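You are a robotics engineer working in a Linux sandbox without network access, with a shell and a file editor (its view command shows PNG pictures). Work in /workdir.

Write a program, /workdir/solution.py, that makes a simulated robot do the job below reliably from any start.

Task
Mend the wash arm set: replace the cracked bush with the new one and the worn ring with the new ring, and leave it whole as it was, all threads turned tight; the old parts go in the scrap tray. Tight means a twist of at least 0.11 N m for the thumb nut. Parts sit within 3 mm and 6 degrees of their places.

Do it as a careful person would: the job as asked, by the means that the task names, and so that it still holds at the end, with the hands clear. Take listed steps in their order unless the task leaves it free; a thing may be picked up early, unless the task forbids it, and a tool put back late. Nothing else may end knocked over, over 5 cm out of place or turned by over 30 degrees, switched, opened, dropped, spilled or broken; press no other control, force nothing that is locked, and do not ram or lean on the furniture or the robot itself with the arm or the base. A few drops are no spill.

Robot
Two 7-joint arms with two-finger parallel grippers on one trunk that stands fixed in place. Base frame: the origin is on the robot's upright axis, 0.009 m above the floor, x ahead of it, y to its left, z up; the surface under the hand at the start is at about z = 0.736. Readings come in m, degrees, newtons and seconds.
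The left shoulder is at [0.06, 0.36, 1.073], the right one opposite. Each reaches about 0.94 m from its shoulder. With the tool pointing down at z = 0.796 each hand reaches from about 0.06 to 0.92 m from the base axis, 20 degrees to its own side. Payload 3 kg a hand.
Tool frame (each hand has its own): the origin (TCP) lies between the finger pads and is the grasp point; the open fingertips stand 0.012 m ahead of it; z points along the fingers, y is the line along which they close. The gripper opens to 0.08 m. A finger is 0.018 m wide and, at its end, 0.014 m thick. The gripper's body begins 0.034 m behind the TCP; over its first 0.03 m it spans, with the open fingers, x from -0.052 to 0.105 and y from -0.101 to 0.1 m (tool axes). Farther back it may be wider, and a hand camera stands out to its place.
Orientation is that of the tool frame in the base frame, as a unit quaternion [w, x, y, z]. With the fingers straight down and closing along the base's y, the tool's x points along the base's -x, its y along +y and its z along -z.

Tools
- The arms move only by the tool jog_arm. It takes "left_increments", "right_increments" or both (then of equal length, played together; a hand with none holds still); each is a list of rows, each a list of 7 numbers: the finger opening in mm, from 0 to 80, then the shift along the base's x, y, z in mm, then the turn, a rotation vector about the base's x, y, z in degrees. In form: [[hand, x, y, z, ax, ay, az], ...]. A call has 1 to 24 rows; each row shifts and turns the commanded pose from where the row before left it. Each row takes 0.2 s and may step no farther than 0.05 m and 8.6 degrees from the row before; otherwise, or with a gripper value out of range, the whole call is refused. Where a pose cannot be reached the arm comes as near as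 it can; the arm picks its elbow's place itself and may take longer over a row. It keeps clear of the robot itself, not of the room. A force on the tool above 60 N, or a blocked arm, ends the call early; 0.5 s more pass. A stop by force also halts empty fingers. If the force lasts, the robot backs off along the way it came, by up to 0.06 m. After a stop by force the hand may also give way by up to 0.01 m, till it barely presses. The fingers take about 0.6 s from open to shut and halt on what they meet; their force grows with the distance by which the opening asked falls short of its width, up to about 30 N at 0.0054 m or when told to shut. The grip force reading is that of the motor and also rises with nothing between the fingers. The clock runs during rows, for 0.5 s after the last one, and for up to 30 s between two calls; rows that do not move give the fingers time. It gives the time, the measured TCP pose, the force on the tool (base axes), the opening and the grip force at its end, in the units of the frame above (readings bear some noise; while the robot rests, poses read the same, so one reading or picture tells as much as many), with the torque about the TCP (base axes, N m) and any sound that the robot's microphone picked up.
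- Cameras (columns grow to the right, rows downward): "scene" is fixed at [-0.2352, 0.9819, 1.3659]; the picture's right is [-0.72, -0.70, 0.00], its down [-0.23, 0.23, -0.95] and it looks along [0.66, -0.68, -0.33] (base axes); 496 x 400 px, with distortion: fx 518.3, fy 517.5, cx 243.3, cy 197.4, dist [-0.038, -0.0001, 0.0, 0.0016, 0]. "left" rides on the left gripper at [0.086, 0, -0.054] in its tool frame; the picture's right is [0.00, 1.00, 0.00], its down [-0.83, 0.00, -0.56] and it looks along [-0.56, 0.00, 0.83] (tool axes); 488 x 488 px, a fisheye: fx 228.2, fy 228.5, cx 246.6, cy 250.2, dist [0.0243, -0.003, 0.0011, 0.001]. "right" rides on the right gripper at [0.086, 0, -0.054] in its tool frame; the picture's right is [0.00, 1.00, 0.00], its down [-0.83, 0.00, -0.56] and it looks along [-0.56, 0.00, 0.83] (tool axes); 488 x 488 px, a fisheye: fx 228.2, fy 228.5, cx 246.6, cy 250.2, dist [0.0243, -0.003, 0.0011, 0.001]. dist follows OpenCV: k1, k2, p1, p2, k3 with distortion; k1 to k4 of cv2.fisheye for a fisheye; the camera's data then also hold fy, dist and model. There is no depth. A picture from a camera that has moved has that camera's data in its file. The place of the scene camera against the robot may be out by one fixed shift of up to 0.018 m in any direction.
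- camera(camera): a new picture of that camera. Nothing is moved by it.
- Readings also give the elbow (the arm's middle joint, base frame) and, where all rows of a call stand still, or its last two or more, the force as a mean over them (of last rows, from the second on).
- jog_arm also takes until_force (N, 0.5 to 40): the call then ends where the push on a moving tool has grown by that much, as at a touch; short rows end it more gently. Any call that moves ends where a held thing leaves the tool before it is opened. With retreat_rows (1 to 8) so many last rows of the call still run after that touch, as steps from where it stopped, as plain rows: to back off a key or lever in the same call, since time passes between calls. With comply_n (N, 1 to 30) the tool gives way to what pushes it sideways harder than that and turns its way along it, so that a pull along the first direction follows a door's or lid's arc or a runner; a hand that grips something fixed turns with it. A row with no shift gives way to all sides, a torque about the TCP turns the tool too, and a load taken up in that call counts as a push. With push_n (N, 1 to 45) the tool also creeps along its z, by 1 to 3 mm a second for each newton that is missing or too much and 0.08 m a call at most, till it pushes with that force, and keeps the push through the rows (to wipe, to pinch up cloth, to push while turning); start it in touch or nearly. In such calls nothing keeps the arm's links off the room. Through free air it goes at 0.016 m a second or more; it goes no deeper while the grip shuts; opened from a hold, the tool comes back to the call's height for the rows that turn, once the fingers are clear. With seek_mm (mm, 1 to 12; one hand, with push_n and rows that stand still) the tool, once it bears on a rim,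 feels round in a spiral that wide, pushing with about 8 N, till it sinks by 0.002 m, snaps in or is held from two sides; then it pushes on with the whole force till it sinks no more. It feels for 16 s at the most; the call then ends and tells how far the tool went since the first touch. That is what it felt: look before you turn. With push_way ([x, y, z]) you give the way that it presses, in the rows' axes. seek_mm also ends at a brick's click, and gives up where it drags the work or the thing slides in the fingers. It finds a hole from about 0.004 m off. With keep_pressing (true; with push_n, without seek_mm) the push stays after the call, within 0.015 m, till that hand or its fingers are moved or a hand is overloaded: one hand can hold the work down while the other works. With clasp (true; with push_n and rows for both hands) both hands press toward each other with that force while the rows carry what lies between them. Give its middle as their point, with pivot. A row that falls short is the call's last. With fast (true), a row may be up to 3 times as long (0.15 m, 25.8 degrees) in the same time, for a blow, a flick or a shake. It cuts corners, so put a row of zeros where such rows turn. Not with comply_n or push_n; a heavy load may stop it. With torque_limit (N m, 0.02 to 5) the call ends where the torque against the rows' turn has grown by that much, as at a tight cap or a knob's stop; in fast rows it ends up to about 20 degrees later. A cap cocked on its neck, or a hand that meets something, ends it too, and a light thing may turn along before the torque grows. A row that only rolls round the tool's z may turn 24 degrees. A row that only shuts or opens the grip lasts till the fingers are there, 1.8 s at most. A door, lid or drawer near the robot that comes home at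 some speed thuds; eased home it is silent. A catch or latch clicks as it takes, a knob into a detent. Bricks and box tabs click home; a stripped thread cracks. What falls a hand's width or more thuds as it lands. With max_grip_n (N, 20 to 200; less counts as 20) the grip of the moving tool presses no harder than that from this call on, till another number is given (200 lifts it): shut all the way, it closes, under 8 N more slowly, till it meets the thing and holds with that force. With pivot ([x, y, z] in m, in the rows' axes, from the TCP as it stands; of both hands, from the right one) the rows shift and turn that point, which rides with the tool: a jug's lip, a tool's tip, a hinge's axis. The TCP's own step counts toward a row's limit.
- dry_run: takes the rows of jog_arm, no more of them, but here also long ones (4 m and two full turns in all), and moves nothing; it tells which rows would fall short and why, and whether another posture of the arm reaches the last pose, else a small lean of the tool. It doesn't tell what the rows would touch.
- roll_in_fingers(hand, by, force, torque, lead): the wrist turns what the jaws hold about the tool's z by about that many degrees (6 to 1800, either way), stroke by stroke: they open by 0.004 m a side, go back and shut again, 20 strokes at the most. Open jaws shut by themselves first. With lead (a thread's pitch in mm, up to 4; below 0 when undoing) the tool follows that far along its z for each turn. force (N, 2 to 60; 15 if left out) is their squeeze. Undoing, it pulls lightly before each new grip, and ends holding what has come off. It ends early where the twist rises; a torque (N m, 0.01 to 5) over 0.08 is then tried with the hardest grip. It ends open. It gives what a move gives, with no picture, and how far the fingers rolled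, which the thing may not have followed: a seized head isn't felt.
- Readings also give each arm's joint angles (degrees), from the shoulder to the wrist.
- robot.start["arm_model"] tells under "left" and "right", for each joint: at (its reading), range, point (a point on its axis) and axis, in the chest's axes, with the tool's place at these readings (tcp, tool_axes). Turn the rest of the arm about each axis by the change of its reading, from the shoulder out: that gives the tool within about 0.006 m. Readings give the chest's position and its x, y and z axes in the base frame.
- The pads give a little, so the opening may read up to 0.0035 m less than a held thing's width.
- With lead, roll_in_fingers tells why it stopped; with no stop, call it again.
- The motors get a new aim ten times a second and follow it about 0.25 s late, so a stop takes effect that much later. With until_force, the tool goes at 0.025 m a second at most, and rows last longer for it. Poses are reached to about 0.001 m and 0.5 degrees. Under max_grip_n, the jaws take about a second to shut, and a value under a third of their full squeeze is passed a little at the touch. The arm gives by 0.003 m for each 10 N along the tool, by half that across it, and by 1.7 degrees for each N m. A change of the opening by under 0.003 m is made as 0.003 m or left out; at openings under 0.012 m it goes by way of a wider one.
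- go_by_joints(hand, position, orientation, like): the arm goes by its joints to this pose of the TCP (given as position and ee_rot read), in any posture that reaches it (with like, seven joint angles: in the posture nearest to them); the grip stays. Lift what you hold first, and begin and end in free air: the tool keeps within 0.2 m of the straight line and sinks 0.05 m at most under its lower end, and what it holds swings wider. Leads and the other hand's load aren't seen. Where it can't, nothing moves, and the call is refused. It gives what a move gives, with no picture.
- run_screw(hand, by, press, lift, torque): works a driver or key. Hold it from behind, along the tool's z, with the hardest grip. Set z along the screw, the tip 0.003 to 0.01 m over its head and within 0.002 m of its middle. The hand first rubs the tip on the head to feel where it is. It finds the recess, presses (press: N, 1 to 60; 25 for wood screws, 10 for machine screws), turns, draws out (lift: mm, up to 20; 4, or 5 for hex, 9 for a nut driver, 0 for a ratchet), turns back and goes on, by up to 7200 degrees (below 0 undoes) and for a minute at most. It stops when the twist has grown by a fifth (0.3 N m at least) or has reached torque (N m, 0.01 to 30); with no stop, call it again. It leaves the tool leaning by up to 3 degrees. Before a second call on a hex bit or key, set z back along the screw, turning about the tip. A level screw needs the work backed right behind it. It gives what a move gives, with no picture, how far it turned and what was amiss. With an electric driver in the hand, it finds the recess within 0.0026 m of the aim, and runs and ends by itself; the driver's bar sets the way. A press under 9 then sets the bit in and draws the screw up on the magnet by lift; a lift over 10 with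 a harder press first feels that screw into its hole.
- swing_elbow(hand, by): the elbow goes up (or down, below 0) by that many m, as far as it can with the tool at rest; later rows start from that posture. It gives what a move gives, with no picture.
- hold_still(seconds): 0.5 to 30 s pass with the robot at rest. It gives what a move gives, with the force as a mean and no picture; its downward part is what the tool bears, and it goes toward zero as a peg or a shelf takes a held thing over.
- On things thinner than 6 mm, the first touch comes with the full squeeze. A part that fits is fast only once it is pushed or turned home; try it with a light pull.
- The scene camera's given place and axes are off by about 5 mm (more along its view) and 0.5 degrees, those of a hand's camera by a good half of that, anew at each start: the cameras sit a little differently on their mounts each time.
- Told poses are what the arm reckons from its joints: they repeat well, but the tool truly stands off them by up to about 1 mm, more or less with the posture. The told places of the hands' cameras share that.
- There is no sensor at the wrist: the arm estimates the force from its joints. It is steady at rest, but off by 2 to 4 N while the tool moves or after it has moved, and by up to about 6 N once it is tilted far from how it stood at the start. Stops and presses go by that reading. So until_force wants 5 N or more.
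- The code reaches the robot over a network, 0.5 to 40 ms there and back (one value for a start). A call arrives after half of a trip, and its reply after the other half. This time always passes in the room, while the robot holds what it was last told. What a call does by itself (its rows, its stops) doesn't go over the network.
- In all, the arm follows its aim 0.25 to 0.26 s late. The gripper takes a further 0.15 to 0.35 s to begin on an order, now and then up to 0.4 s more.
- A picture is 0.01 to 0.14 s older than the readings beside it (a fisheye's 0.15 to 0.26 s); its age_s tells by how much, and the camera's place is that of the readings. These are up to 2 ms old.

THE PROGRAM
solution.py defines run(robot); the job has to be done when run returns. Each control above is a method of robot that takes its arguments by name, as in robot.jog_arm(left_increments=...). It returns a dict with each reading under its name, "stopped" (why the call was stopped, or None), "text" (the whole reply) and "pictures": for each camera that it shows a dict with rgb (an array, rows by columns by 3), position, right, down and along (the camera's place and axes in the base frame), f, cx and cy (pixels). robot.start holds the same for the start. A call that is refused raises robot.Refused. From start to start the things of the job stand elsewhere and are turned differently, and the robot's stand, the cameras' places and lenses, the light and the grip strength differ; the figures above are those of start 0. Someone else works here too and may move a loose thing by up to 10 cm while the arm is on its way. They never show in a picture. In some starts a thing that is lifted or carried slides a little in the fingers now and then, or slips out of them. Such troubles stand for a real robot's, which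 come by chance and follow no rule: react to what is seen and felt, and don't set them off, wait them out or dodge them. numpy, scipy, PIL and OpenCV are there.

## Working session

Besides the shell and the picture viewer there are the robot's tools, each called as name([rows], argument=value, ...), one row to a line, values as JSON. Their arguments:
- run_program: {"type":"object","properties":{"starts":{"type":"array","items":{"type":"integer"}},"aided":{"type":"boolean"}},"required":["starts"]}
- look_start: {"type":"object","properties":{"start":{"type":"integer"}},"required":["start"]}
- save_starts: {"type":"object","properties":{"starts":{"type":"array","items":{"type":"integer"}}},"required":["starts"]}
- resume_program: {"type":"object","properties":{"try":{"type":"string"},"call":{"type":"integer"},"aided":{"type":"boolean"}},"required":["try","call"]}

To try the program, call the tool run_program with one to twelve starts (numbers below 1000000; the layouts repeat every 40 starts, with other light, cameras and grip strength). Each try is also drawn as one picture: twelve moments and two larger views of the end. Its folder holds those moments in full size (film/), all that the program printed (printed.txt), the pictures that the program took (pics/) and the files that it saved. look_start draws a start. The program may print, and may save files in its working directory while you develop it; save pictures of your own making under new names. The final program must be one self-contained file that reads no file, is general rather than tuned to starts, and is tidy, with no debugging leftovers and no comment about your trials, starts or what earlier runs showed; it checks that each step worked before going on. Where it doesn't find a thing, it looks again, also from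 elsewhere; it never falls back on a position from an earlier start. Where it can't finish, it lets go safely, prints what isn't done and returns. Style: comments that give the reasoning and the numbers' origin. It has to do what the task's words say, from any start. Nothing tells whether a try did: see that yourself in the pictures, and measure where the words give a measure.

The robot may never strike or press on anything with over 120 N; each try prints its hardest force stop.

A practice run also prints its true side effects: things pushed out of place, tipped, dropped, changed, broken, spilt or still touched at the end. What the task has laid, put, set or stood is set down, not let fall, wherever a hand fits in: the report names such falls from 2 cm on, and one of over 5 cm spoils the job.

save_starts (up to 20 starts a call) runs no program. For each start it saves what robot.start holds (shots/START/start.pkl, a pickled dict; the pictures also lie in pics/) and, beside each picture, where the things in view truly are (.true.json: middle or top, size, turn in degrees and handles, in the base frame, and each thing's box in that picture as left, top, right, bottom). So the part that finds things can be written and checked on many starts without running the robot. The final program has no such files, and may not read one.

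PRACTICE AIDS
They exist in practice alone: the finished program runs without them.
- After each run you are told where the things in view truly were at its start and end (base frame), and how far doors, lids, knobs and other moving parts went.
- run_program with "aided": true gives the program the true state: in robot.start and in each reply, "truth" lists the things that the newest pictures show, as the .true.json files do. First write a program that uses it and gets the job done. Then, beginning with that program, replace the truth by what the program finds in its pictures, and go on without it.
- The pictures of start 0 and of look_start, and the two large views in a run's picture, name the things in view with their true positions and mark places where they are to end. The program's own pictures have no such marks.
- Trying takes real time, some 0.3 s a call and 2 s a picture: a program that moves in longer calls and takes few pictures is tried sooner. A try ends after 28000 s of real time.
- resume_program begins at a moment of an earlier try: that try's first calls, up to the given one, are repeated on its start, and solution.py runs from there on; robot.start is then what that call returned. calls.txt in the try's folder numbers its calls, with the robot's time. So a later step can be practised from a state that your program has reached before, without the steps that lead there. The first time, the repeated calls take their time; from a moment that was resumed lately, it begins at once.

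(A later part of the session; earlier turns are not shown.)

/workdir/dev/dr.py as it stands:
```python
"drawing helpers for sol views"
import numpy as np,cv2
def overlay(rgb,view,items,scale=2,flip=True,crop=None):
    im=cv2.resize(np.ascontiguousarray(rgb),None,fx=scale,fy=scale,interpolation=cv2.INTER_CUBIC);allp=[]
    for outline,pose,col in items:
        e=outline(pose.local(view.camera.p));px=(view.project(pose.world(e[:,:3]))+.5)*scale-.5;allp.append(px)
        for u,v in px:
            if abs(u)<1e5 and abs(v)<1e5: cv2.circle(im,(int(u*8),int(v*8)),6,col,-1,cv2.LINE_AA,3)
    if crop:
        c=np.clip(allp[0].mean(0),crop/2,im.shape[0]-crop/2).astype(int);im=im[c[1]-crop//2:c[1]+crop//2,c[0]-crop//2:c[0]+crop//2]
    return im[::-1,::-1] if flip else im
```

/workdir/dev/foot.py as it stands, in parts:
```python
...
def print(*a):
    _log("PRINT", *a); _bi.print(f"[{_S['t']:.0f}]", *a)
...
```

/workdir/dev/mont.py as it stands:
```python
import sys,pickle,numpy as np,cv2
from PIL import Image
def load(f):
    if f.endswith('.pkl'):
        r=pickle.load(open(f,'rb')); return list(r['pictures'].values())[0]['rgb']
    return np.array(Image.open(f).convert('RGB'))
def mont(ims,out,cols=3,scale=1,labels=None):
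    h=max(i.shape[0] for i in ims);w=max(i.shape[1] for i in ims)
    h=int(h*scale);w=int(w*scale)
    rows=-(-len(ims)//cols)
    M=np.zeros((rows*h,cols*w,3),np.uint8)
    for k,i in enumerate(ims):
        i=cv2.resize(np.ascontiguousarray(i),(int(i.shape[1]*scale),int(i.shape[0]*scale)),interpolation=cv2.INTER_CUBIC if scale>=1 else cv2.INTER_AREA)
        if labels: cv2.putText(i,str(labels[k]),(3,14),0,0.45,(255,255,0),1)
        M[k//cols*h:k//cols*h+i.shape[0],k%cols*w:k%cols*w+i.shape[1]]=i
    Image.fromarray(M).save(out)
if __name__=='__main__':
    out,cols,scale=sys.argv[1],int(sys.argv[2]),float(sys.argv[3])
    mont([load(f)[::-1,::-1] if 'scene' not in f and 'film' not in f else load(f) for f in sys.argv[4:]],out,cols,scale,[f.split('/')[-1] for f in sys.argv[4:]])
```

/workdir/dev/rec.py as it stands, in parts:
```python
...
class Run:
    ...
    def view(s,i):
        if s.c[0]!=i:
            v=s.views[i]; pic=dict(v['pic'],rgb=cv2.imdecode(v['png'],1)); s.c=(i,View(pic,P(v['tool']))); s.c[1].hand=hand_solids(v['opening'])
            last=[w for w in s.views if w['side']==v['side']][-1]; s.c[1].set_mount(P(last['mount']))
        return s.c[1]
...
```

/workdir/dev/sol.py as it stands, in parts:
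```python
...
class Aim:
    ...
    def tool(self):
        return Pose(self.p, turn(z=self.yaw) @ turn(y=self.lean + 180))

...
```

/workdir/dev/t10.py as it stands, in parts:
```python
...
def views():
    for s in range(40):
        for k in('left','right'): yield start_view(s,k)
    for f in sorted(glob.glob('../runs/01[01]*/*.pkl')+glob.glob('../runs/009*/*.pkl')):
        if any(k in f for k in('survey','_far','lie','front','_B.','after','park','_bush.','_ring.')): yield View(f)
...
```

```bash
cd /workdir && sed -n 1260,1600p dev/sol.py; cat dev/foot.py; cat dev/ed.py; cat dev/lg.sh; cat dev/mk.sh
```

```text
                self.unscrew()
            else:
                self.reach_for(part)
                self.main.grasp(part)
            bench.stack.remove(part)
            self.lift(self.main)
            return self.main

        option = self.best_grip(part, taker, lean)
        if not option:
            raise Buried(f"neither hand can get at the {part.name}")
        hand, aim, room = option
        hand.jaws = part.width + room
        self.travel(hand, aim)
        for height in (None, CLOSE_LOOK):
            if height:
                hand.go(aim.raised(height), step=30)
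            view, before = hand.look(), part.pose
            if not height:
                bench.refresh(view, part)
            if not bench.locate(part, view) or apart(before.p, part.pose.p) > 15:
                raise Mishap(f"the {part.name} is not where it was")
            if part.pose.tilt < 5 and abs(part.pose.p[2] - bench.floor(part.pose.p)) < 2:
                flat = bench.grounded(part, part.pose)
                found = bench.confirm(view, part, [flat], (3, 3, 0.3, 0, 0, 3 * part.long))
                part.pose = found.pose if found else flat
            aims = [new for _, new in self.grips(hand, part, part.pose, aim.lean, room, bench.blockers(part))]
            aim = next((new for new in aims if abs(new.yaw - aim.yaw) < 5), None)
            if not aim:
                raise Mishap(f"the way to the {part.name} has changed")
        self.descend(hand, aim, part.height + 2)
        hand.grasp(part)
        self.lift(hand)
        return hand

    def set_down(self, hand, aim, room):
        """Lower the held part till it stands, and let go."""
        part = hand.part
        sag = part.pose.p[2] - part.pose.world(part.points)[:, 2].min()
        hand.go(aim.raised(14 + sag), step=30)
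        for _ in range(2):      # the first stop may come from the force estimate's own error
            if hand.feel(aim.raised(-8)) and hand.tool.p[2] < aim.p[2] + 4 + sag:
                break
        else:
            raise Mishap(f"the {part.name} did not come to stand at the height expected")
        hand.release(room)
        part.pose = self.bench.grounded(part, part.pose)
        hand.go(aim.at(self.carry))
        if not self.bench.locate(part, hand.look()):
            raise Mishap(f"the {part.name} is not where it was laid")

    def carry_to(self, hand, places, room):
        """Set the held part down at the first of places(); tells whether any was in reach."""
        bench, part = self.bench, hand.part
        for _ in range(ATTEMPTS):
            option = self.first_in_reach(islice(places(), 30))
            if not option:
                return False
            self.travel(hand, option[1])
            view, floor = hand.look(), bench.floor(part.pose.p)
            self.check_hold(hand, view)
            bench.refresh(view, part)
            aim = hand.aim.raised(floor - part.pose.p[2])
            points = hand.posed(aim).world(np.vstack([hand.hold.world(part.points), hand_points(part.width + room)]))
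            if floor == bench.floor(part.pose.p) and bench.gap(points, bench.blockers(part)) > MARGIN / 2:
                self.set_down(hand, aim, room)
                return True
        raise Stuck("things do not stay in their places")

    def lay_down(self, hand, taker, lean):
        if not self.carry_to(hand, lambda: self.free_places(hand, taker, lean), 12):
            raise Stuck(f"there is no room to lay the {hand.part.name} down")

    def thread(self, part):
        """Lower the held part over the spindle till it bears; tells whether its hold allowed that."""
        bench, hand = self.bench, self.main
        # The nut bears on the start of its thread, 8 over its seat.
        foot = part.seat + 8 * (part is bench.nut)

        def aims():
            pose = bench.stand.pose @ Pose(foot * UP)
            if part is bench.nut:
                return [hand.aim_at(pose.p, hand.hold.p, self.stroke_ends()[1])]
            return self.spindle_grips(part, pose)

        def height():
            return part.pose.p[2] - bench.board.p[2]

        for _ in range(4):
            option = self.first_in_reach((hand, aim) for aim in aims())
            if not option:
                raise Stuck("the spindle is out of reach")
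            # From right above, the wash arm's blade would hide the stand.
            planned, aside = option[1], bench.board.R @ (-60 * bool(part.back), 0, 0)
            self.travel(hand, replace(planned, p=planned.p + aside))
            if not self.check_hold(hand, self.look_at_stand(hand)) or part.pose.tilt > 5:
                return False
            aim = min(aims(), key=lambda aim: abs(aim.yaw - planned.yaw), default=None)
            if not aim or apart(planned.p, aim.p) > 10:
                continue
            hand.go(aim.at(self.carry), aim.raised(STUD + 4 - foot), step=25)
            hand.feel(aim.raised(-3))
            if foot + 2.5 < height() < SHAFT + 3:
                hand.seek()
                hand.feel(hand.aim.raised(foot - 3 - height()))
            if height() < foot + 2.5:
                return True
            self.lift(hand)
        return False

    # ----- the nut

    def stroke_ends(self):
        """The yaws between which the wrist works the nut, the clockwise end first."""
        middle = self.main.yaw_at(self.bench.stand.pose.p, -55)
        return middle - STROKE / 2, middle + STROKE / 2

    def straddle_nut(self, yaw):
        """Measure stand and nut, and centre the open jaws on it; gives its height over its seat."""
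        bench, hand, nut = self.bench, self.main, self.bench.nut
        before = bench.stand.pose
        view = self.look_at_stand(hand)
        if apart(before.p, bench.stand.pose.p) > 5:
            raise Mishap("the stand has moved")
        if not bench.locate_on_spindle(view, nut, [nut.pose.p[2] - bench.board.p[2]]):
            raise Mishap("the thumb nut is not seen on the spindle")
        aim = Aim(bench.stand.pose.p, yaw).at(nut.pose.p[2] + nut.grip)
        if hand.tool.p[2] > aim.p[2] + 10:
            self.descend(hand, aim, 16)
        elif apart(aim.p, hand.aim.p) > 1.2:    # following less would walk the loose stand along, grip by grip
            hand.go(aim)
        elif abs(aim.p[2] - hand.aim.p[2]) > 1.5:
            hand.go(hand.aim.at(aim.p[2]))
        return nut.pose.p[2] - bench.seat(nut).p[2]

    def unscrew(self):
        """Turn the nut off its thread, in long strokes, and end holding it."""
        bench, hand, nut = self.bench, self.main, self.bench.nut
        start, stand_yaw = self.stroke_ends()[0], bench.stand.pose.yaw
        hand.jaws = nut.width + 12
        self.travel(hand, Aim(bench.stand.pose.p, start))
        # The first stroke is short, to see that the nut gives before the loose stand does.
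        for by in [20] + [STROKE] * 16:
            risen = self.straddle_nut(start)
            if abs(wrap(bench.stand.pose.yaw - stand_yaw)) > 12:
                raise Stuck("the stand turns along with the thumb nut")
            hand.roll(0, by, PITCH * by / 360)
            if abs(hand.opening - nut.width) > 4:
                raise Mishap("the jaws did not shut on the thumb nut")
            # The thread is 7.5 long. Near its end, a pull far under the stand's weight tells.
            gripped = hand.aim
            if risen > 5.8:
                if not hand.feel(gripped.raised(5), force=6):
                    nut.pose = upright(hand.tool.p - nut.grip * UP, hand.tool.yaw)
                    hand.take(nut)
                    return
                hand.go(gripped)
            hand.roll(nut.width + 12, start - hand.aim.yaw, 0)
        raise Stuck("the thumb nut does not come off")

    def screw_on(self):
        """Run the nut down its thread and tighten it."""
        bench, hand, nut = self.bench, self.main, self.bench.nut
        start = self.stroke_ends()[1]
        if hand.part:
            # It bears on the stud; half a mm more presses it into the thread with 2 N.
            hand.roll(0, -STROKE, -PITCH * STROKE / 360 - 0.5)
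            hand.part = None
            hand.roll(nut.width + 12, start - hand.aim.yaw, 0)
        else:
            hand.jaws = nut.width + 12
            self.travel(hand, Aim(bench.stand.pose.p, start))
        # Long strokes stop too late for a thread that comes tight, so they end 0.7 over the seat.
        for _ in range(14):
            by = min(STROKE, (self.straddle_nut(start) - 0.7) / PITCH * 360)
            if by < 60:
                break
            hand.roll(0, -by, -PITCH * by / 360, torque_limit=0.3)
            hand.roll(nut.width + 12, start - hand.aim.yaw, 0)
        else:
            raise Stuck("the thumb nut does not run down its thread")
        # It is tight when, in its seat, it has twice in a row met the torque.
        tight = 0
        for _ in range(6):
            hand.read(self.robot.roll_in_fingers(hand=hand.side, by=12 if tight else 360, torque=TIGHT, lead=PITCH))
            tight = tight + 1 if "rose to the torque" in hand.stopped else 0
            hand.set_jaws(nut.width + 12)
            hand.go(hand.aim)
            if self.straddle_nut(hand.aim.yaw) < 1.5 and tight > 1:
                return
        raise Stuck("the thumb nut does not come tight in its seat")

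    # ----- the steps

    def persist(self, part, attempt):
        """Repeat attempt() till it tells that the part has arrived, recovering from mishaps."""
        upset = False
        for _ in range(ATTEMPTS):
            try:
                if upset:
                    self.recover(part)
                upset = False
                if attempt():
                    return
            except Mishap as mishap:
                print(f"Trying again: {mishap}.")
                upset = True
            except Buried:
                self.dig_out(part)
        raise Stuck(f"the {part.name} has not arrived after {ATTEMPTS} attempts")

    def dig_out(self, part):
        """Free a part that has come to lie under an arm: take the top one off, move it, put that back."""
        bench = self.bench
        if bench.wash_arm not in bench.stack or apart(part.pose.p, bench.stand.pose.p) > 260:
            raise Stuck(f"neither hand can get at the {part.name}")
        top = bench.stack[-1]
        self.lay_aside(top)
        self.lay_ready(part)
        self.mount(top)

    def lay_aside(self, part):
        def attempt():
            if part in self.bench.stack or part.dropped and self.best_grip(part, self.main, 0):
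                self.lay_down(self.pick_up(part, self.main, 0), self.main, 0)
            return True

        self.persist(part, attempt)

    def lay_ready(self, part):
        """Move a part that has been dropped, or that the main hand could not grip once the arms below it are on."""
        def attempt():
            grips = self.grips(self.main, part, part.pose, 0, 20, self.with_arms_on(part))
            if part.dropped or not self.first_in_reach((self.main, aim) for _, aim in grips[:3]):
                self.lay_down(self.pick_up(part, self.main, 0), self.main, 0)
            return True

        self.persist(part, attempt)

    def scrap(self, part):
        bench = self.bench

        def attempt():
            taker = self.nearer_hand(bench.tray)
            if not bench.in_tray(part.pose.p) or part.dropped and self.best_grip(part, taker, 0):
                hand = self.pick_up(part, taker, 0)
                # Only the upright hand fits into the tray.
                if hand.aim.lean or not self.carry_to(hand, lambda: self.tray_places(hand), 8):
                    self.lay_down(hand, taker, 0)
            return bench.in_tray(part.pose.p)

        self.persist(part, attempt)

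    def check_tray(self):
        bench = self.bench
        hand = self.nearer_hand(bench.tray)
        self.travel(hand, Aim(bench.tray.pose.p + bench.board.R @ (-80, 0, CARRY + 30), bench.board.yaw))
        view = hand.look()
        for thing in (bench.tray, bench.old_ring, bench.old_bush):
            if not bench.locate(thing, view):
                self.search(thing)
        self.scrap(bench.old_ring)
        self.scrap(bench.old_bush)

    def mount(self, part):
        bench, main = self.bench, self.main

        def attempt():
            if part not in bench.stack or (part is not bench.nut and not self.is_seated(part)):
                hand = self.pick_up(part, main, part.lean)
                if hand is not main or hand.aim.lean != part.lean or not self.thread(part):
                    self.lay_down(hand, main, part.lean)
                    return False
                bench.stack.append(part)
                if part is not bench.nut:
                    main.release(14)
            if part is bench.nut:
                self.screw_on()
            main.go(main.aim.at(self.carry), step=30)
            if not bench.locate_on_spindle(self.look_at_stand(main), part, [part.seat]):
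                raise Mishap(f"the {part.name} is not seen in its seat")
            return self.is_seated(part)

        self.persist(part, attempt)
        if part.long:
            self.line_up(part)

    def is_seated(self, part):
        return abs(part.pose.p[2] - self.bench.seat(part).p[2]) < 3

    def line_up(self, arm):
        """Turn an arm on the spindle till it lies along the stand, to half the 6 degrees allowed."""
        bench, hand = self.bench, self.main

        def attempt():
            if not bench.locate_on_spindle(self.look_at_stand(hand), arm, [arm.seat]):
                raise Mishap(f"the {arm.name} is not seen in its seat")
            if abs(wrap(arm.pose.yaw - bench.stand.pose.yaw, 180)) < 3:
                return True
            self.reach_for(arm)
            hand.grasp(arm)
            axis, start, off = bench.stand.pose.p, hand.aim, wrap(bench.stand.pose.yaw - arm.pose.yaw, 180)
            hand.feel(*(Aim(axis + turn(z=by) @ (start.p - axis), start.yaw + by) for by in np.linspace(0, off, 5)[1:]))
            hand.release(14)
            hand.go(hand.aim.at(self.carry), step=30)
            return False

        self.persist(arm, attempt)

    def withdraw(self):
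        """Set down whatever is held, by touch, and take both hands away."""
        for hand in self.hands:
            try:
                if hand.part:
                    hand.feel(hand.aim.at(self.bench.board.p[2]))
                    hand.release(12)
            except Mishap as mishap:
                print(f"While letting go: {mishap}.")
            if self.bench and not hand.resting:
                if hand.jaws == 0:
                    hand.set_jaws(min(80, hand.opening + 12))
                try:
                    self.rest(hand)
                except Mishap as mishap:
                    print(f"While drawing back: {mishap}.")


def run(robot):
    job = Job(robot)
    steps = job.steps()
    try:
        while steps:
            steps[0][1]()
            steps.pop(0)
        print("Done: the set is whole and tight, and the old parts are in the tray.")
    except (Stuck, Mishap, robot.Refused) as trouble:
        print(f"Stopped: {trouble}. Not done: {'; '.join(name for name, _ in steps)}.")
    job.withdraw()


# ================= DEV ONLY: recorder =================
import pickle as _pk, traceback as _tb, builtins as _bi
np.set_printoptions(suppress=True, precision=1, linewidth=220)
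_L = open("log.txt", "w", buffering=1); _S = {"t": 0, "n": 0, "truth": {}, "job": None, "views": [], "ops": [], "depth": 0}
_TN = {"stand": "service stand"}
def _log(*a): _bi.print(f"{_S['t']:6.1f} #{_S['n']:<3d}", " " * _S["depth"], *a, file=_L)
def print(*a):
    _log("PRINT", *a); _bi.print(f"[{_S['t']:.0f}]", *a)
def _pp(p): return None if p is None else (p.p.copy(), p.R.copy())
def _snap():
    j = _S["job"]; b = j and j.bench
    if not b: return None
    return dict(board=_pp(b.board), poses={t.name: _pp(t.pose) for t in b.things}, stack=[t.name for t in b.stack],
                held={h.side: (h.part.name, _pp(h.hold)) for h in j.hands if h.part})
def _err(thing, pose):
    t = _S["truth"].get(_TN.get(thing.name, thing.name))
    if not t or pose is None: return ""
    h = max(s.high[2] for s in thing.solids)
    e = pose.world((0, 0, h / 2)) - 1000 * np.array(t["centre"])
    return f"err {e}" + (f" yaw {wrap(pose.yaw - t['yaw'], 180):.1f}" if thing.long else "") + f" tilt {pose.tilt:.1f}/{t['tilt']}" + ("" if t["n"] == _S["n"] else " (old)") + (" !!" if np.abs(e).max() > 4 else "")
class _Rec:
    def __init__(s, r):
        s.r, s.Refused, s.start = r, r.Refused, r.start; s.note(r.start)
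    def note(s, rep):
        _S["t"] = rep.get("time", _S["t"])
        if rep.get("pictures"):
            for t in rep.get("truth") or []:
                if "centre" in t and "size" in t: _S["truth"][t["name"]] = dict(t, n=_S["n"])
            for k, p in rep["pictures"].items(): p["id"] = f"{_S['n']:03d}_{k}"
    def __getattr__(s, name):
        def f(**k):
            try: rep = getattr(s.r, name)(**k)
            except s.Refused as e:
                _log("REFUSED", name, k, e); raise
            _S["n"] += 1; s.note(rep)
            side = k.get("hand") or next((x for x in ("left", "right") if x + "_increments" in k), None)
            opts = {a: b for a, b in k.items() if "increments" not in a}
            if name == "dry_run":
                if "every row" not in rep["text"]: _log("dry", side, rep["text"][:110].replace("\n", " "))
            elif side:
                rows = np.array(k.get(side + "_increments", [[0] * 7]))
                _log(name[:4], side[0], len(rows), rows[:, 1:].sum(0), opts or "", "->", 1000 * np.array(rep[side + "_position"]), f"o {1000 * rep[side + '_opening']:.1f}",
                     "F", np.array(rep[side + "_contact_force"]), "M", [round(float(x), 2) for x in rep[side + "_moment"]], (rep.get("stopped") or "")[:160], rep.get("heard") or "",
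                     [x for x in rep if "reach" in x] or "", "J", np.rint(rep[side + "_joint angles"]).astype(int),
                     {a: b for a, b in rep.items() if not a.startswith(("left", "right", "chest", "text", "truth", "pictures", "time", "stopped", "heard", "head"))} or "")
            return rep
        return f
def _wrap(cls, name, after=None):
    old = getattr(cls, name)
    def new(self, *a, **k):
        if not after: _log(">", name, *[getattr(x, "name", getattr(x, "side", x if isinstance(x, (int, float)) else "")) for x in a])
        _S["depth"] += 1; snap = _snap() if after else None; t0 = time.process_time()
        try: r = old(self, *a, **k)
        finally: _S["depth"] -= 1
        if after: after(self, a, k, r, snap, time.process_time() - t0)
        return r
    setattr(cls, name, new)
for _n in ("survey calibrate search recover reach_for descend lift pick_up set_down carry_to lay_down thread straddle_nut unscrew screw_on "
           "lay_aside lay_ready scrap mount line_up withdraw check_tray dig_out right").split():
    if hasattr(Job, _n): _wrap(Job, _n)
_fits = []; _fit0 = fit
def fit(*a, **k):
    r = _fit0(*a, **k); _fits.append(r); return r
def _a_view(self, a, k, v, snap, dt):
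    v.index = len(_S["views"])
    _S["views"].append(dict(pic={x: y for x, y in a[0].items() if x != "rgb"}, png=cv2.imencode(".png", np.asarray(a[0]["rgb"], np.uint8))[1], tool=_pp(self.tool), opening=self.opening,
                            mount=_pp(self.mount), side=self.side, truth=dict(_S["truth"]), snap=snap, n=_S["n"], t=_S["t"]))
    _log(f"view {v.index} {self.side}", *(["mount", self.mount.p, np.round(turn_vector(self.mount.R), 2).tolist()] if v.index < 8 else []))
_wrap(Hand, "view", _a_view)
def _a_confirm(self, a, k, r, snap, dt):
    view, thing, guesses = a[:3]; pose = getattr(r, "pose", r)
    m = [f for f in _fits if pose is not None and f.pose is pose]
    _log(f"see {thing.name} v{view.index} g{len(guesses)}", f"s {r.score:.2f} vis {m[0].visible:.2f} {pose.p} {_err(thing, pose)}" if m else f"NONE {[(round(float(f.match), 2), round(float(f.visible), 2)) for f in _fits[-len(guesses):]]}", f"{dt:.2f}s")
    _S["ops"].append(dict(view=view.index, thing=thing.name, guesses=[_pp(g) for g in guesses], play=a[3], result=_pp(pose), snap=snap, caller=_tb.extract_stack()[-3].name)); _fits.clear()
_wrap(Bench, "confirm", _a_confirm)
_init0 = Job.__init__
def _init(self, robot): _init0(self, robot); _S["job"] = self
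Job.__init__ = _init
_KEYS = np.array([[0.632, 0.263, 0.545, -0.192], [0.516, 0.388, 0.526, -0.119], [0.534, 0.379, 0.408, -0.048], [0.569, 0.208, 0.559, -0.246], [0.438, 0.368, 0.565, -0.071], [0.531, 0.128, 0.478, -0.314], [0.534, 0.312, 0.595, -0.167], [0.48, 0.196, 0.475, -0.208], [0.439, 0.269, 0.406, -0.059], [0.516, 0.147, 0.547, -0.277], [0.533, 0.309, 0.573, -0.224], [0.559, 0.217, 0.61, -0.341], [0.565, 0.279, 0.534, -0.231], [0.601, 0.276, 0.549, -0.202], [0.614, 0.162, 0.391, -0.349], [0.456, 0.236, 0.612, -0.226], [0.572, 0.272, 0.551, -0.161], [0.489, 0.221, 0.52, -0.136], [0.541, 0.329, 0.593, -0.148], [0.455, 0.273, 0.545, -0.094], [0.607, 0.261, 0.614, -0.206], [0.562, 0.218, 0.581, -0.263], [0.481, 0.182, 0.457, -0.264], [0.566, 0.142, 0.589, -0.307], [0.446, 0.334, 0.672, -0.124], [0.511, 0.162, 0.565, -0.254], [0.523, 0.315, 0.549, -0.086], [0.545, 0.3, 0.595, -0.175], [0.523, 0.311, 0.562, -0.105], [0.617, 0.233, 0.616, -0.27], [0.606, 0.119, 0.505, -0.421], [0.493, 0.383, 0.408, -0.046], [0.62, 0.254, 0.521, -0.204], [0.633, 0.269, 0.506, -0.167], [0.502, 0.155, 0.571, -0.347], [0.526, 0.144, 0.575, -0.32], [0.407, 0.054, 0.533, -0.323], [0.503, 0.188, 0.557, -0.222], [0.499, 0.41, 0.669, -0.164], [0.566, 0.291, 0.559, -0.237]])
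_run0 = run
def run(robot):
    _S['layout'] = int(abs(_KEYS - [*robot.start['left_position'][:2], *robot.start['right_position'][:2]]).sum(1).argmin())
    try: _run0(_Rec(robot))
    except Exception:
        _log(_tb.format_exc()); _bi.print(_tb.format_exc()[-250:])
    finally:
        _log("cpu", time.process_time()); _pk.dump(dict(views=_S["views"], ops=_S["ops"]), open("rec.pkl", "wb"))
import re
s=open('/workdir/dev/sol.py').read()
def rep(a,b,n=1):
    global s
    assert s.count(a)==n,(s.count(a),a)
    s=s.replace(a,b)
def between(a,b,new):
    global s
    assert s.count(a)==1,(s.count(a),a)
    i=s.index(a); j=s.index(b,i); s=s[:i]+new+s[j:]
def save(): open('/workdir/dev/sol.py','w').write(s)
# lg.sh run from to [grep -v pattern] [width]; J=X shows joints
awk -v a=$2 -v b=$3 '{n=substr($2,2)+0; if(n>=a&&n<=b)print}' /workdir/runs/$1/log.txt | grep -Ev "${4:-view [0-9]|straddle}" | sed -E 's/ +/ /g; s/^ ?[0-9.]+ //; s/ [0-9.]+s$//; s/stopped in row ([0-9]+) \((left|right) hand\): the/STOP\1/; s/; the commanded pose now lies.* got//; s/ tilt 0.0\/0//; s/.until_force./uf/; s/, approached as far as the arm can//; s/.head pan, tilt.: [^]]*\]//; s/ \{\}//; s/ M \[[^]]*\]//; s/-0\. /0 /g; s/0\. /0 /g; s/jog_ //' | sed -E "s/ ${J:-J} \[[^]]*\]//" | cut -c1-${5:-230}
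cat /workdir/dev/sol.py /workdir/dev/foot.py > /workdir/solution.py && python3 -m py_compile /workdir/solution.py && rm -rf /workdir/__pycache__ && echo built
```

```bash
cd /workdir && cat runs/015_start12/printed.txt | head -20; grep -n "did not come to stand" runs/015_start12/log.txt | head; cat dev/rec.py; cat dev/o7.py; cat dev/sm.py
```

```text
[143] Trying again: the steel rinse arm did not come to stand at the height expected.
[150] Trying again: the steel rinse arm did not come to stand at the height expected.
[157] Trying again: the steel rinse arm did not come to stand at the height expected.
[161] Trying again: the steel rinse arm slipped out of the fingers.
[552] Done: the set is whole and tight, and the old parts are in the tray.
167: 142.9 #68    PRINT Trying again: the steel rinse arm did not come to stand at the height expected.
183: 149.8 #75    PRINT Trying again: the steel rinse arm did not come to stand at the height expected.
199: 156.7 #82    PRINT Trying again: the steel rinse arm did not come to stand at the height expected.
"load recorded runs"
import pickle,glob,cv2,numpy as np
import sol
from sol import *
from dr import overlay
from mont import mont
np.set_printoptions(suppress=True,precision=2,linewidth=220)
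TN={"stand":"service stand"}
def P(x): return None if x is None else Pose(*x)
class Run:
    def __init__(s,d):
        s.d=d if '/' in d else '/workdir/runs/'+d; s.name=s.d.split('/')[-1]; r=pickle.load(open(s.d+'/rec.pkl','rb')); s.views,s.ops=r['views'],r['ops']; s.c=(None,None)
    def view(s,i):
        if s.c[0]!=i:
            v=s.views[i]; pic=dict(v['pic'],rgb=cv2.imdecode(v['png'],1)); s.c=(i,View(pic,P(v['tool']))); s.c[1].hand=hand_solids(v['opening'])
            last=[w for w in s.views if w['side']==v['side']][-1]; s.c[1].set_mount(P(last['mount']))
        return s.c[1]
    def bench(s,snap):
        b=Bench(P(snap['board'])); N={t.name:t for t in b.things}
        for n,p in snap['poses'].items(): N[n].pose=P(p)
        b.stack=[N[n] for n in snap['stack']]; b.N=N; return b
    def truth(s,i,thing,old=False):
        v=s.views[i]; t=v['truth'].get(TN.get(thing.name,thing.name))
        if not t or (t['n']!=v['n'] and not old): return None
        h=max(x.high[2] for x in thing.solids); p=upright(1000*np.array(t['centre'])-[0,0,h/2],t['yaw']); p.true_tilt=t['tilt']; return p
def runs(*pats):
    for pat in pats:
        for d in sorted(glob.glob('/workdir/runs/'+pat+'/rec.pkl')): yield Run(d[:-8])
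"o7.py run:view:thing ... overlay truth (magenta) and find (yellow)"
import sys
from rec import *
ims=[];lab=[];C={}
for a in sys.argv[1:]:
    n,i,t=a.split(':');i=int(i);r=C.setdefault(n,None) or Run(n);C[n]=r;b=r.bench(r.views[i]['snap']);th=[x for x in b.things if t in x.name][0];vw=r.view(i);tp=r.truth(i,th,True)
    f=b.find(vw,th,130)
    im=overlay(vw.lens['rgb'],vw,[(lambda e:th.outline(e)[::4],tp,(255,0,255))]+([(th.outline,f.pose,(255,255,0))] if f else []),2 if th.long else 3,crop=400);ims.append(im);lab.append(f'{a} {f and round(f.score,2)}')
mont(ims,'/tmp/a.png',3,1,lab)
"summary of runs: stand moves, big errors, misses"
import sys,glob,re,numpy as np
from rec import *
for r in runs(*sys.argv[1:]):
    print('==',r.name);last=None;o2=[]
    for o in r.ops:
        if o['thing']=='stand' and o['result'] and o['view']>4 and r.views[o['view']]['side']==r.views[4]['side']:
            p=P(o['result']);t=r.truth(o['view'],make_stand())
            if t is None: continue
            c=np.array([*t.p[:2],t.yaw])
            if last is not None and abs(c-last).max()>.5: o2.append(f"#{r.views[o['view']]['n']}:{np.rint(c-last).astype(int).tolist()}")
            last=c
    print(' stand',' '.join(o2))
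    for l in open(r.d+'/log.txt'):
        if ('!!' in l and '(old)' not in l) or 'NONE' in l or 'PRINT' in l or 'REFUSED' in l or 'out of reach' in l or 'thud' in l or 'crack ' in l: print(re.sub(' +',' ',l.rstrip())[:170])
```

```bash
cd /workdir && cat runs/015_start4/printed.txt | head -20; grep -n PRINT runs/015_start4/log.txt | cut -c1-150
```

```text
[525] Trying again: the grey wash arm slipped out of the fingers.
[558] Trying again: the way to the steel rinse arm has changed.
[570] Trying again: the way to the steel rinse arm has changed.
[583] Trying again: the way to the steel rinse arm has changed.
[837] Done: the set is whole and tight, and the old parts are in the tray.
732: 525.0 #368       PRINT Trying again: the grey wash arm slipped out of the fingers.
785: 557.7 #393       PRINT Trying again: the way to the steel rinse arm has changed.
804: 570.2 #400       PRINT Trying again: the way to the steel rinse arm has changed.
823: 582.8 #407       PRINT Trying again: the way to the steel rinse arm has changed.
1115: 836.6 #553  PRINT Done: the set is whole and tight, and the old parts are in the tray.
```

```bash
cd /workdir && sh dev/lg.sh 015_start12 52 95 "straddle" 200
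```

```text
#52 l 1 [0 0 0 0 0 0.] -> [741.3 297.8 760 ] o 48.1 F [-0.9 -1.2 -1.2] 
#53 l 4 [ 0 0 149.6 0 0 0 ] -> [741. 298.3 910 ] o 48.1 F [-1. -0.6 -2.4] 
#54 view 16 left
#54 see thumb nut v16 g1 s 0.81 vis 1.00 [741.8 297.5 743.8] err [-0.2 0.5 -1.2] tilt 0.2/0
#54 > lay_aside steel rinse arm
#54 > pick_up steel rinse arm left 0
#54 > reach_for steel rinse arm
#56 l 7 [ 46.6 -258.8 0 0 0 0.5] -> [788.3 39.8 909.4] o 56.1 F [-0.4 -2. -0.9] 
#57 view 17 left
#57 see stand v17 g1 s 0.84 vis 0.75 [787.9 39.7 743.7] err [-0.1 0.7 -0.8] yaw -0.0
#57 see new bush v17 g1 s 0.84 vis 1.00 [607.3 115.2 743.5] err [ 0.4 1.2 -1.5] tilt 0.2/0
#57 see steel rinse arm v17 g5 s 0.51 vis 0.91 [787.8 39.3 841.6] err [-0.2 0.3 -1.4] yaw -0.1
#57 > descend left 10
#58 l 2 [ 0 0.1 -43. 0 0 -0.4] -> [787.5 39.2 865.9] o 56.1 F [-1.8 -0.2 -2.1] 
#59 l 1 [ 0 0 -9.9 0 0 0 ] {uf: 7} -> [787.6 39.2 857.2] o 56.1 F [-2.5 0.5 -0.9] 
#60 l 1 [0 0 0 0 0 0.] -> [787.6 39.2 856.8] o 36.0 F [-1.8 0.7 -1.1] 
#60 > lift left
#61 l 2 [ 0 0 26. 0 0 0.] {uf: 12} -> [787.8 38.8 882.8] o 36.0 F [-0.4 -0.5 -3.5] 
#62 l 1 [ 0 0 27. 0 0 0.] -> [787.8 39. 909.4] o 36.0 F [-0.4 -0.7 -3. ] 
#62 > lay_down left left 0
#62 > carry_to left 12
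#64 l 7 [-249.1 -38.2 0 0 0 -0.2] -> [538.4 0.6 909. ] o 36.0 F [-1.8 -2.2 -3.6] 
#65 view 18 left
#65 see steel rinse arm v18 g10 s 0.45 vis 0.68 [538.4 1. 894.9] err [-0.6 -0.2 -0.1] yaw -0.1 tilt 1.0/0
#65 see stand v18 g1 s 0.62 vis 0.66 [788.6 39. 743.7] err [ 0.6 0 -0.8] yaw -0.0
#65 see stand v18 g7 s 0.62 vis 0.66 [788.7 39. 743.7] err [ 0.7 0 -0.8] yaw 0.0
#65 see new bush v18 g1 s 0.90 vis 1.00 [608. 114.6 744.2] err [ 0.9 0.5 -0.8] tilt 0.8/0
#65 > set_down left 12
#66 l 5 [ 0 0 -140.7 0 0 0 ] -> [538.8 0.1 769.5] o 34.9 F [-1.5 -2.1 -1.3] 
#67 l 2 [ 0 0.1 -24.6 0 0 0 ] {uf: 7} -> [538.8 0.5 769.4] o 34.9 F [ 0 -2.7 -1.6] STOP1 force on the tool changed by as much as was asked 
#68 l 2 [ 0 0.1 -25. 0 0 0 ] {uf: 7} -> [539.1 0.6 769.4] o 34.9 F [-0.3 -2.2 0.4] STOP1 force on the tool changed by as much as was asked 
#68 PRINT Trying again: the steel rinse arm did not come to stand at the height expected.
#68 > recover steel rinse arm
#68 > lift left
#69 l 5 [ 0 0 140.3 0 0 0 ] -> [538.8 0.7 909.9] o 34.9 F [-2.5 -0.2 -2.9] 
#69 > lay_down left left 0
#69 > carry_to left 12
#71 l 1 [0 -0.3 0 0 0 0 ] -> [538.7 0.5 909.7] o 34.9 F [-2.6 -0.3 -2.8] 
#72 view 19 left
#72 see steel rinse arm v19 g10 NONE [(0.31, 0.68), (0.31, 0.72), (0.35, 0.69), (0.37, 0.72), (0.39, 0.77), (0.39, 0.77), (0.37, 0.65), (0.38, 0.69), (0.27, 0.75), (0.28, 0.79)]
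#72 see stand v19 g1 s 0.61 vis 0.66 [788.4 39. 743.7] err [ 0.4 0 -0.8] yaw -0.0
#72 see stand v19 g7 s 0.61 vis 0.66 [788.4 39.1 743.7] err [ 0.4 0.1 -0.8] yaw -0.0
#72 see new bush v19 g1 s 0.92 vis 1.00 [607.7 114.6 744.2] err [ 0.6 0.6 -0.8] tilt 0.8/0
#72 > set_down left 12
#73 l 5 [ 0 0 -141.2 0 0 0 ] -> [538.8 0.3 769.2] o 34.9 F [-1.7 0.3 -0.7] 
#74 l 2 [ 0 0 -24.8 0 0 0 ] {uf: 7} -> [539.8 0.2 769. ] o 34.9 F [-1.3 -0.4 -0.9] STOP1 force on the tool changed by as much as was asked 
#75 l 2 [ 0 0 -25.2 0 0 0 ] {uf: 7} -> [539.6 0 769. ] o 34.9 F [-2.2 0.2 -0.6] STOP1 force on the tool changed by as much as was asked 
#75 PRINT Trying again: the steel rinse arm did not come to stand at the height expected.
#75 > recover steel rinse arm
#75 > lift left
#76 l 5 [ 0 0 140.7 0 0 0 ] -> [539.2 0.5 909.1] o 34.9 F [ 0 -3.4 -4.7] 
#76 > lay_down left left 0
#76 > carry_to left 12
#78 l 1 [-0.1 0 0.1 0 0 0 ] -> [538.4 -0.2 909.5] o 34.9 F [-0.4 -3.2 -3.8] 
#79 view 20 left
#79 see steel rinse arm v20 g10 NONE [(0.3, 0.69), (0.32, 0.72), (0.36, 0.69), (0.36, 0.71), (0.39, 0.75), (0.38, 0.77), (0.35, 0.66), (0.37, 0.7), (0.29, 0.75), (0.33, 0.8)]
#79 see stand v20 g1 s 0.62 vis 0.67 [788.1 39.1 743.7] err [ 0.1 0.1 -0.8] yaw -0.0
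#79 see stand v20 g7 s 0.62 vis 0.67 [788.1 39.1 743.7] err [ 0.1 0.1 -0.8] yaw -0.0
#79 see new bush v20 g1 s 0.84 vis 1.00 [607.5 114.7 744.2] err [ 0.4 0.6 -0.8] tilt 1.0/0
#79 > set_down left 12
#80 l 5 [ 0 0 -140.7 0 0 0 ] -> [538.6 0.3 769.5] o 34.9 F [-1.9 -1.3 -2.6] 
#81 l 2 [ 0 0 -25.1 0 0 0 ] {uf: 7} -> [539. 0.2 769.1] o 34.9 F [-1.2 -1.4 -0.5] STOP1 force on the tool changed by as much as was asked 
#82 l 2 [ 0 0 -25.1 0 0 0 ] {uf: 7} -> [539.2 0 769.1] o 34.9 F [-0.8 -0.6 -1.8] STOP1 force on the tool changed by as much as was asked 
#82 PRINT Trying again: the steel rinse arm did not come to stand at the height expected.
#82 > recover steel rinse arm
#82 > lift left
#83 l 5 [ 0 0 140.6 0 0 0 ] -> [538.8 0.5 909.5] o 34.9 F [-1.1 -2.7 -2.4] 
#83 > lay_down left left 0
#83 > carry_to left 12
#85 l 1 [ 0 0.1 0 0 0 0 ] -> [538.6 0.1 909.5] o 34.9 F [-1.6 -2.4 -2.6] 
#86 view 21 left
#86 see steel rinse arm v21 g10 NONE [(0.29, 0.68), (0.32, 0.71), (0.34, 0.68), (0.39, 0.71), (0.38, 0.74), (0.36, 0.77), (0.37, 0.65), (0.39, 0.7), (0.32, 0.76), (0.31, 0.81)]
#86 see stand v21 g1 s 0.61 vis 0.66 [788.5 38.8 743.7] err [ 0.5 -0.2 -0.8] yaw -0.1
#86 see stand v21 g7 s 0.61 vis 0.66 [788.5 38.8 743.7] err [ 0.5 -0.2 -0.8] yaw -0.1
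#86 see new bush v21 g1 s 0.90 vis 1.00 [607.9 114.4 744.2] err [ 0.7 0.4 -0.8] tilt 0.8/0
#86 > set_down left 12
#87 l 5 [ 0 0 -141.1 0 0 0 ] -> [538.7 0.4 823. ] o 0.0 F [-1.2 -1.1 -2.5] STOP4 held thing left the tool; the commanded pose is now the measured one thud 
#87 PRINT Trying again: the steel rinse arm slipped out of the fingers.
#87 > recover steel rinse arm
#88 l 1 [0 0 0 0 0 0.] -> [538.9 0.7 822.7] o 47.7 F [-0.9 -0.9 -3.4] 
#89 l 3 [ 0 0 86.7 0 0 0 ] -> [538.8 0.3 909.2] o 47.7 F [ 0.3 -0.6 -2.5] 
#90 view 22 left
#90 see stand v22 g1 s 0.60 vis 0.66 [788.5 38.8 743.7] err [ 0.5 -0.2 -0.8] yaw -0.1
#90 see stand v22 g7 s 0.60 vis 0.66 [788.5 38.8 743.7] err [ 0.5 -0.2 -0.8] yaw -0.1
#90 see steel rinse arm v22 g1 s 0.57 vis 0.99 [539.9 -0.7 737.9] err [-0.1 0.3 -1.1] yaw 0.1
#90 see steel rinse arm v22 g7 s 0.57 vis 0.99 [539.9 -0.7 737.9] err [-0.1 0.3 -1.1] yaw 0.1
#91 > pick_up steel rinse arm left 0
#93 l 1 [ 1.2 -1.2 0.1 0 0 1.4] -> [539.7 -0.8 909.6] o 55.6 F [ 0.1 -1.9 -1.3] 
#94 view 23 left
#94 see stand v23 g1 s 0.62 vis 0.67 [788.3 38.8 743.7] err [ 0.3 -0.2 -0.8] yaw -0.0
#94 see stand v23 g7 s 0.62 vis 0.67 [788.3 38.8 743.7] err [ 0.3 -0.2 -0.8] yaw -0.0
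#94 see new bush v23 g1 s 0.88 vis 1.00 [607.7 114.6 744.1] err [ 0.6 0.5 -0.9] tilt 0.8/0
#94 see steel rinse arm v23 g1 s 0.56 vis 0.99 [539.9 -0.5 737.4] err [-0.1 0.5 -1.6] yaw 0.1
#94 see steel rinse arm v23 g7 s 0.56 vis 0.99 [539.9 -0.5 737.4] err [-0.1 0.5 -1.6] yaw 0.1
#94 see steel rinse arm v23 g1 s 0.56 vis 0.99 [539.9 -0.6 737.7] err [-0.1 0.4 -1.3] yaw 0.1
#95 l 4 [ 0 0.2 -102. 0 0 0 ] -> [539.9 -1.1 807.5] o 55.6 F [-1.7 -0.6 -1.4] 
```

```bash
cd /workdir/dev && python3 - <<'E'
from rec import *
r=Run('015_start12')
ims=[];lab=[]
for i in (18,19,20,21):
    v=r.view(i); t=r.views[i]['truth']['steel rinse arm']; print(i,t, v.tool.p)
    ims.append(cv2.resize(v.lens['rgb'],None,fx=1.5,fy=1.5,interpolation=cv2.INTER_CUBIC));lab.append(str(i))
mont(ims,'/tmp/a.png',2,1,lab)
E
grep -E "#(66|67|68) " ../runs/015_start12/log.txt | cut -c1-400
```

```text
18 {'name': 'steel rinse arm', 'centre': [0.539, 0.001, 0.906], 'size': [0.28, 0.036, 0.022], 'yaw': -80.0, 'tilt': 0, 'foot_top_z': [0.895, 0.917], 'n': 65} [538.4   0.6 909. ]
19 {'name': 'steel rinse arm', 'centre': [0.539, 0.0, 0.89], 'size': [0.28, 0.036, 0.022], 'yaw': -79.0, 'tilt': 0, 'foot_top_z': [0.879, 0.901], 'n': 72} [538.7   0.5 909.7]
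20 {'name': 'steel rinse arm', 'centre': [0.539, -0.001, 0.89], 'size': [0.28, 0.036, 0.022], 'yaw': -79.0, 'tilt': 0, 'foot_top_z': [0.879, 0.902], 'n': 79} [538.4  -0.2 909.5]
21 {'name': 'steel rinse arm', 'centre': [0.539, -0.001, 0.89], 'size': [0.28, 0.036, 0.022], 'yaw': -79.0, 'tilt': 0, 'foot_top_z': [0.879, 0.901], 'n': 86} [538.6   0.1 909.5]
 141.0 #66       jog_ l 5 [   0.     0.  -140.7    0.    -0.     0. ]  -> [538.8   0.1 769.5] o 34.9 F [-1.5 -2.1 -1.3] M [0.15, -0.27, 0.08]    J [ 21  39  15 114 -19  30 -30] 
 141.9 #67       jog_ l 2 [ -0.    0.1 -24.6  -0.   -0.   -0. ] {'until_force': 7} -> [538.8   0.5 769.4] o 34.9 F [ 0.  -2.7 -1.6] M [0.16, -0.08, 0.07] stopped in row 1 (left hand): the force on the tool changed by as much as was asked; the commanded pose now lies on the row's line, as far along as the tool got   J [ 21  39  15 114 -19  30 -31] 
 142.9 #68       jog_ l 2 [ -0.    0.1 -25.   -0.   -0.    0. ] {'until_force': 7} -> [539.1   0.6 769.4] o 34.9 F [-0.3 -2.2  0.4] M [0.14, 0.1, 0.09] stopped in row 1 (left hand): the force on the tool changed by as much as was asked; the commanded pose now lies on the row's line, as far along as the tool got   J [ 21  39  15 114 -19  30 -31] 
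 142.9 #68    PRINT Trying again: the steel rinse arm did not come to stand at the height expected.
 142.9 #68    > recover steel rinse arm
 142.9 #68     > lift left
```

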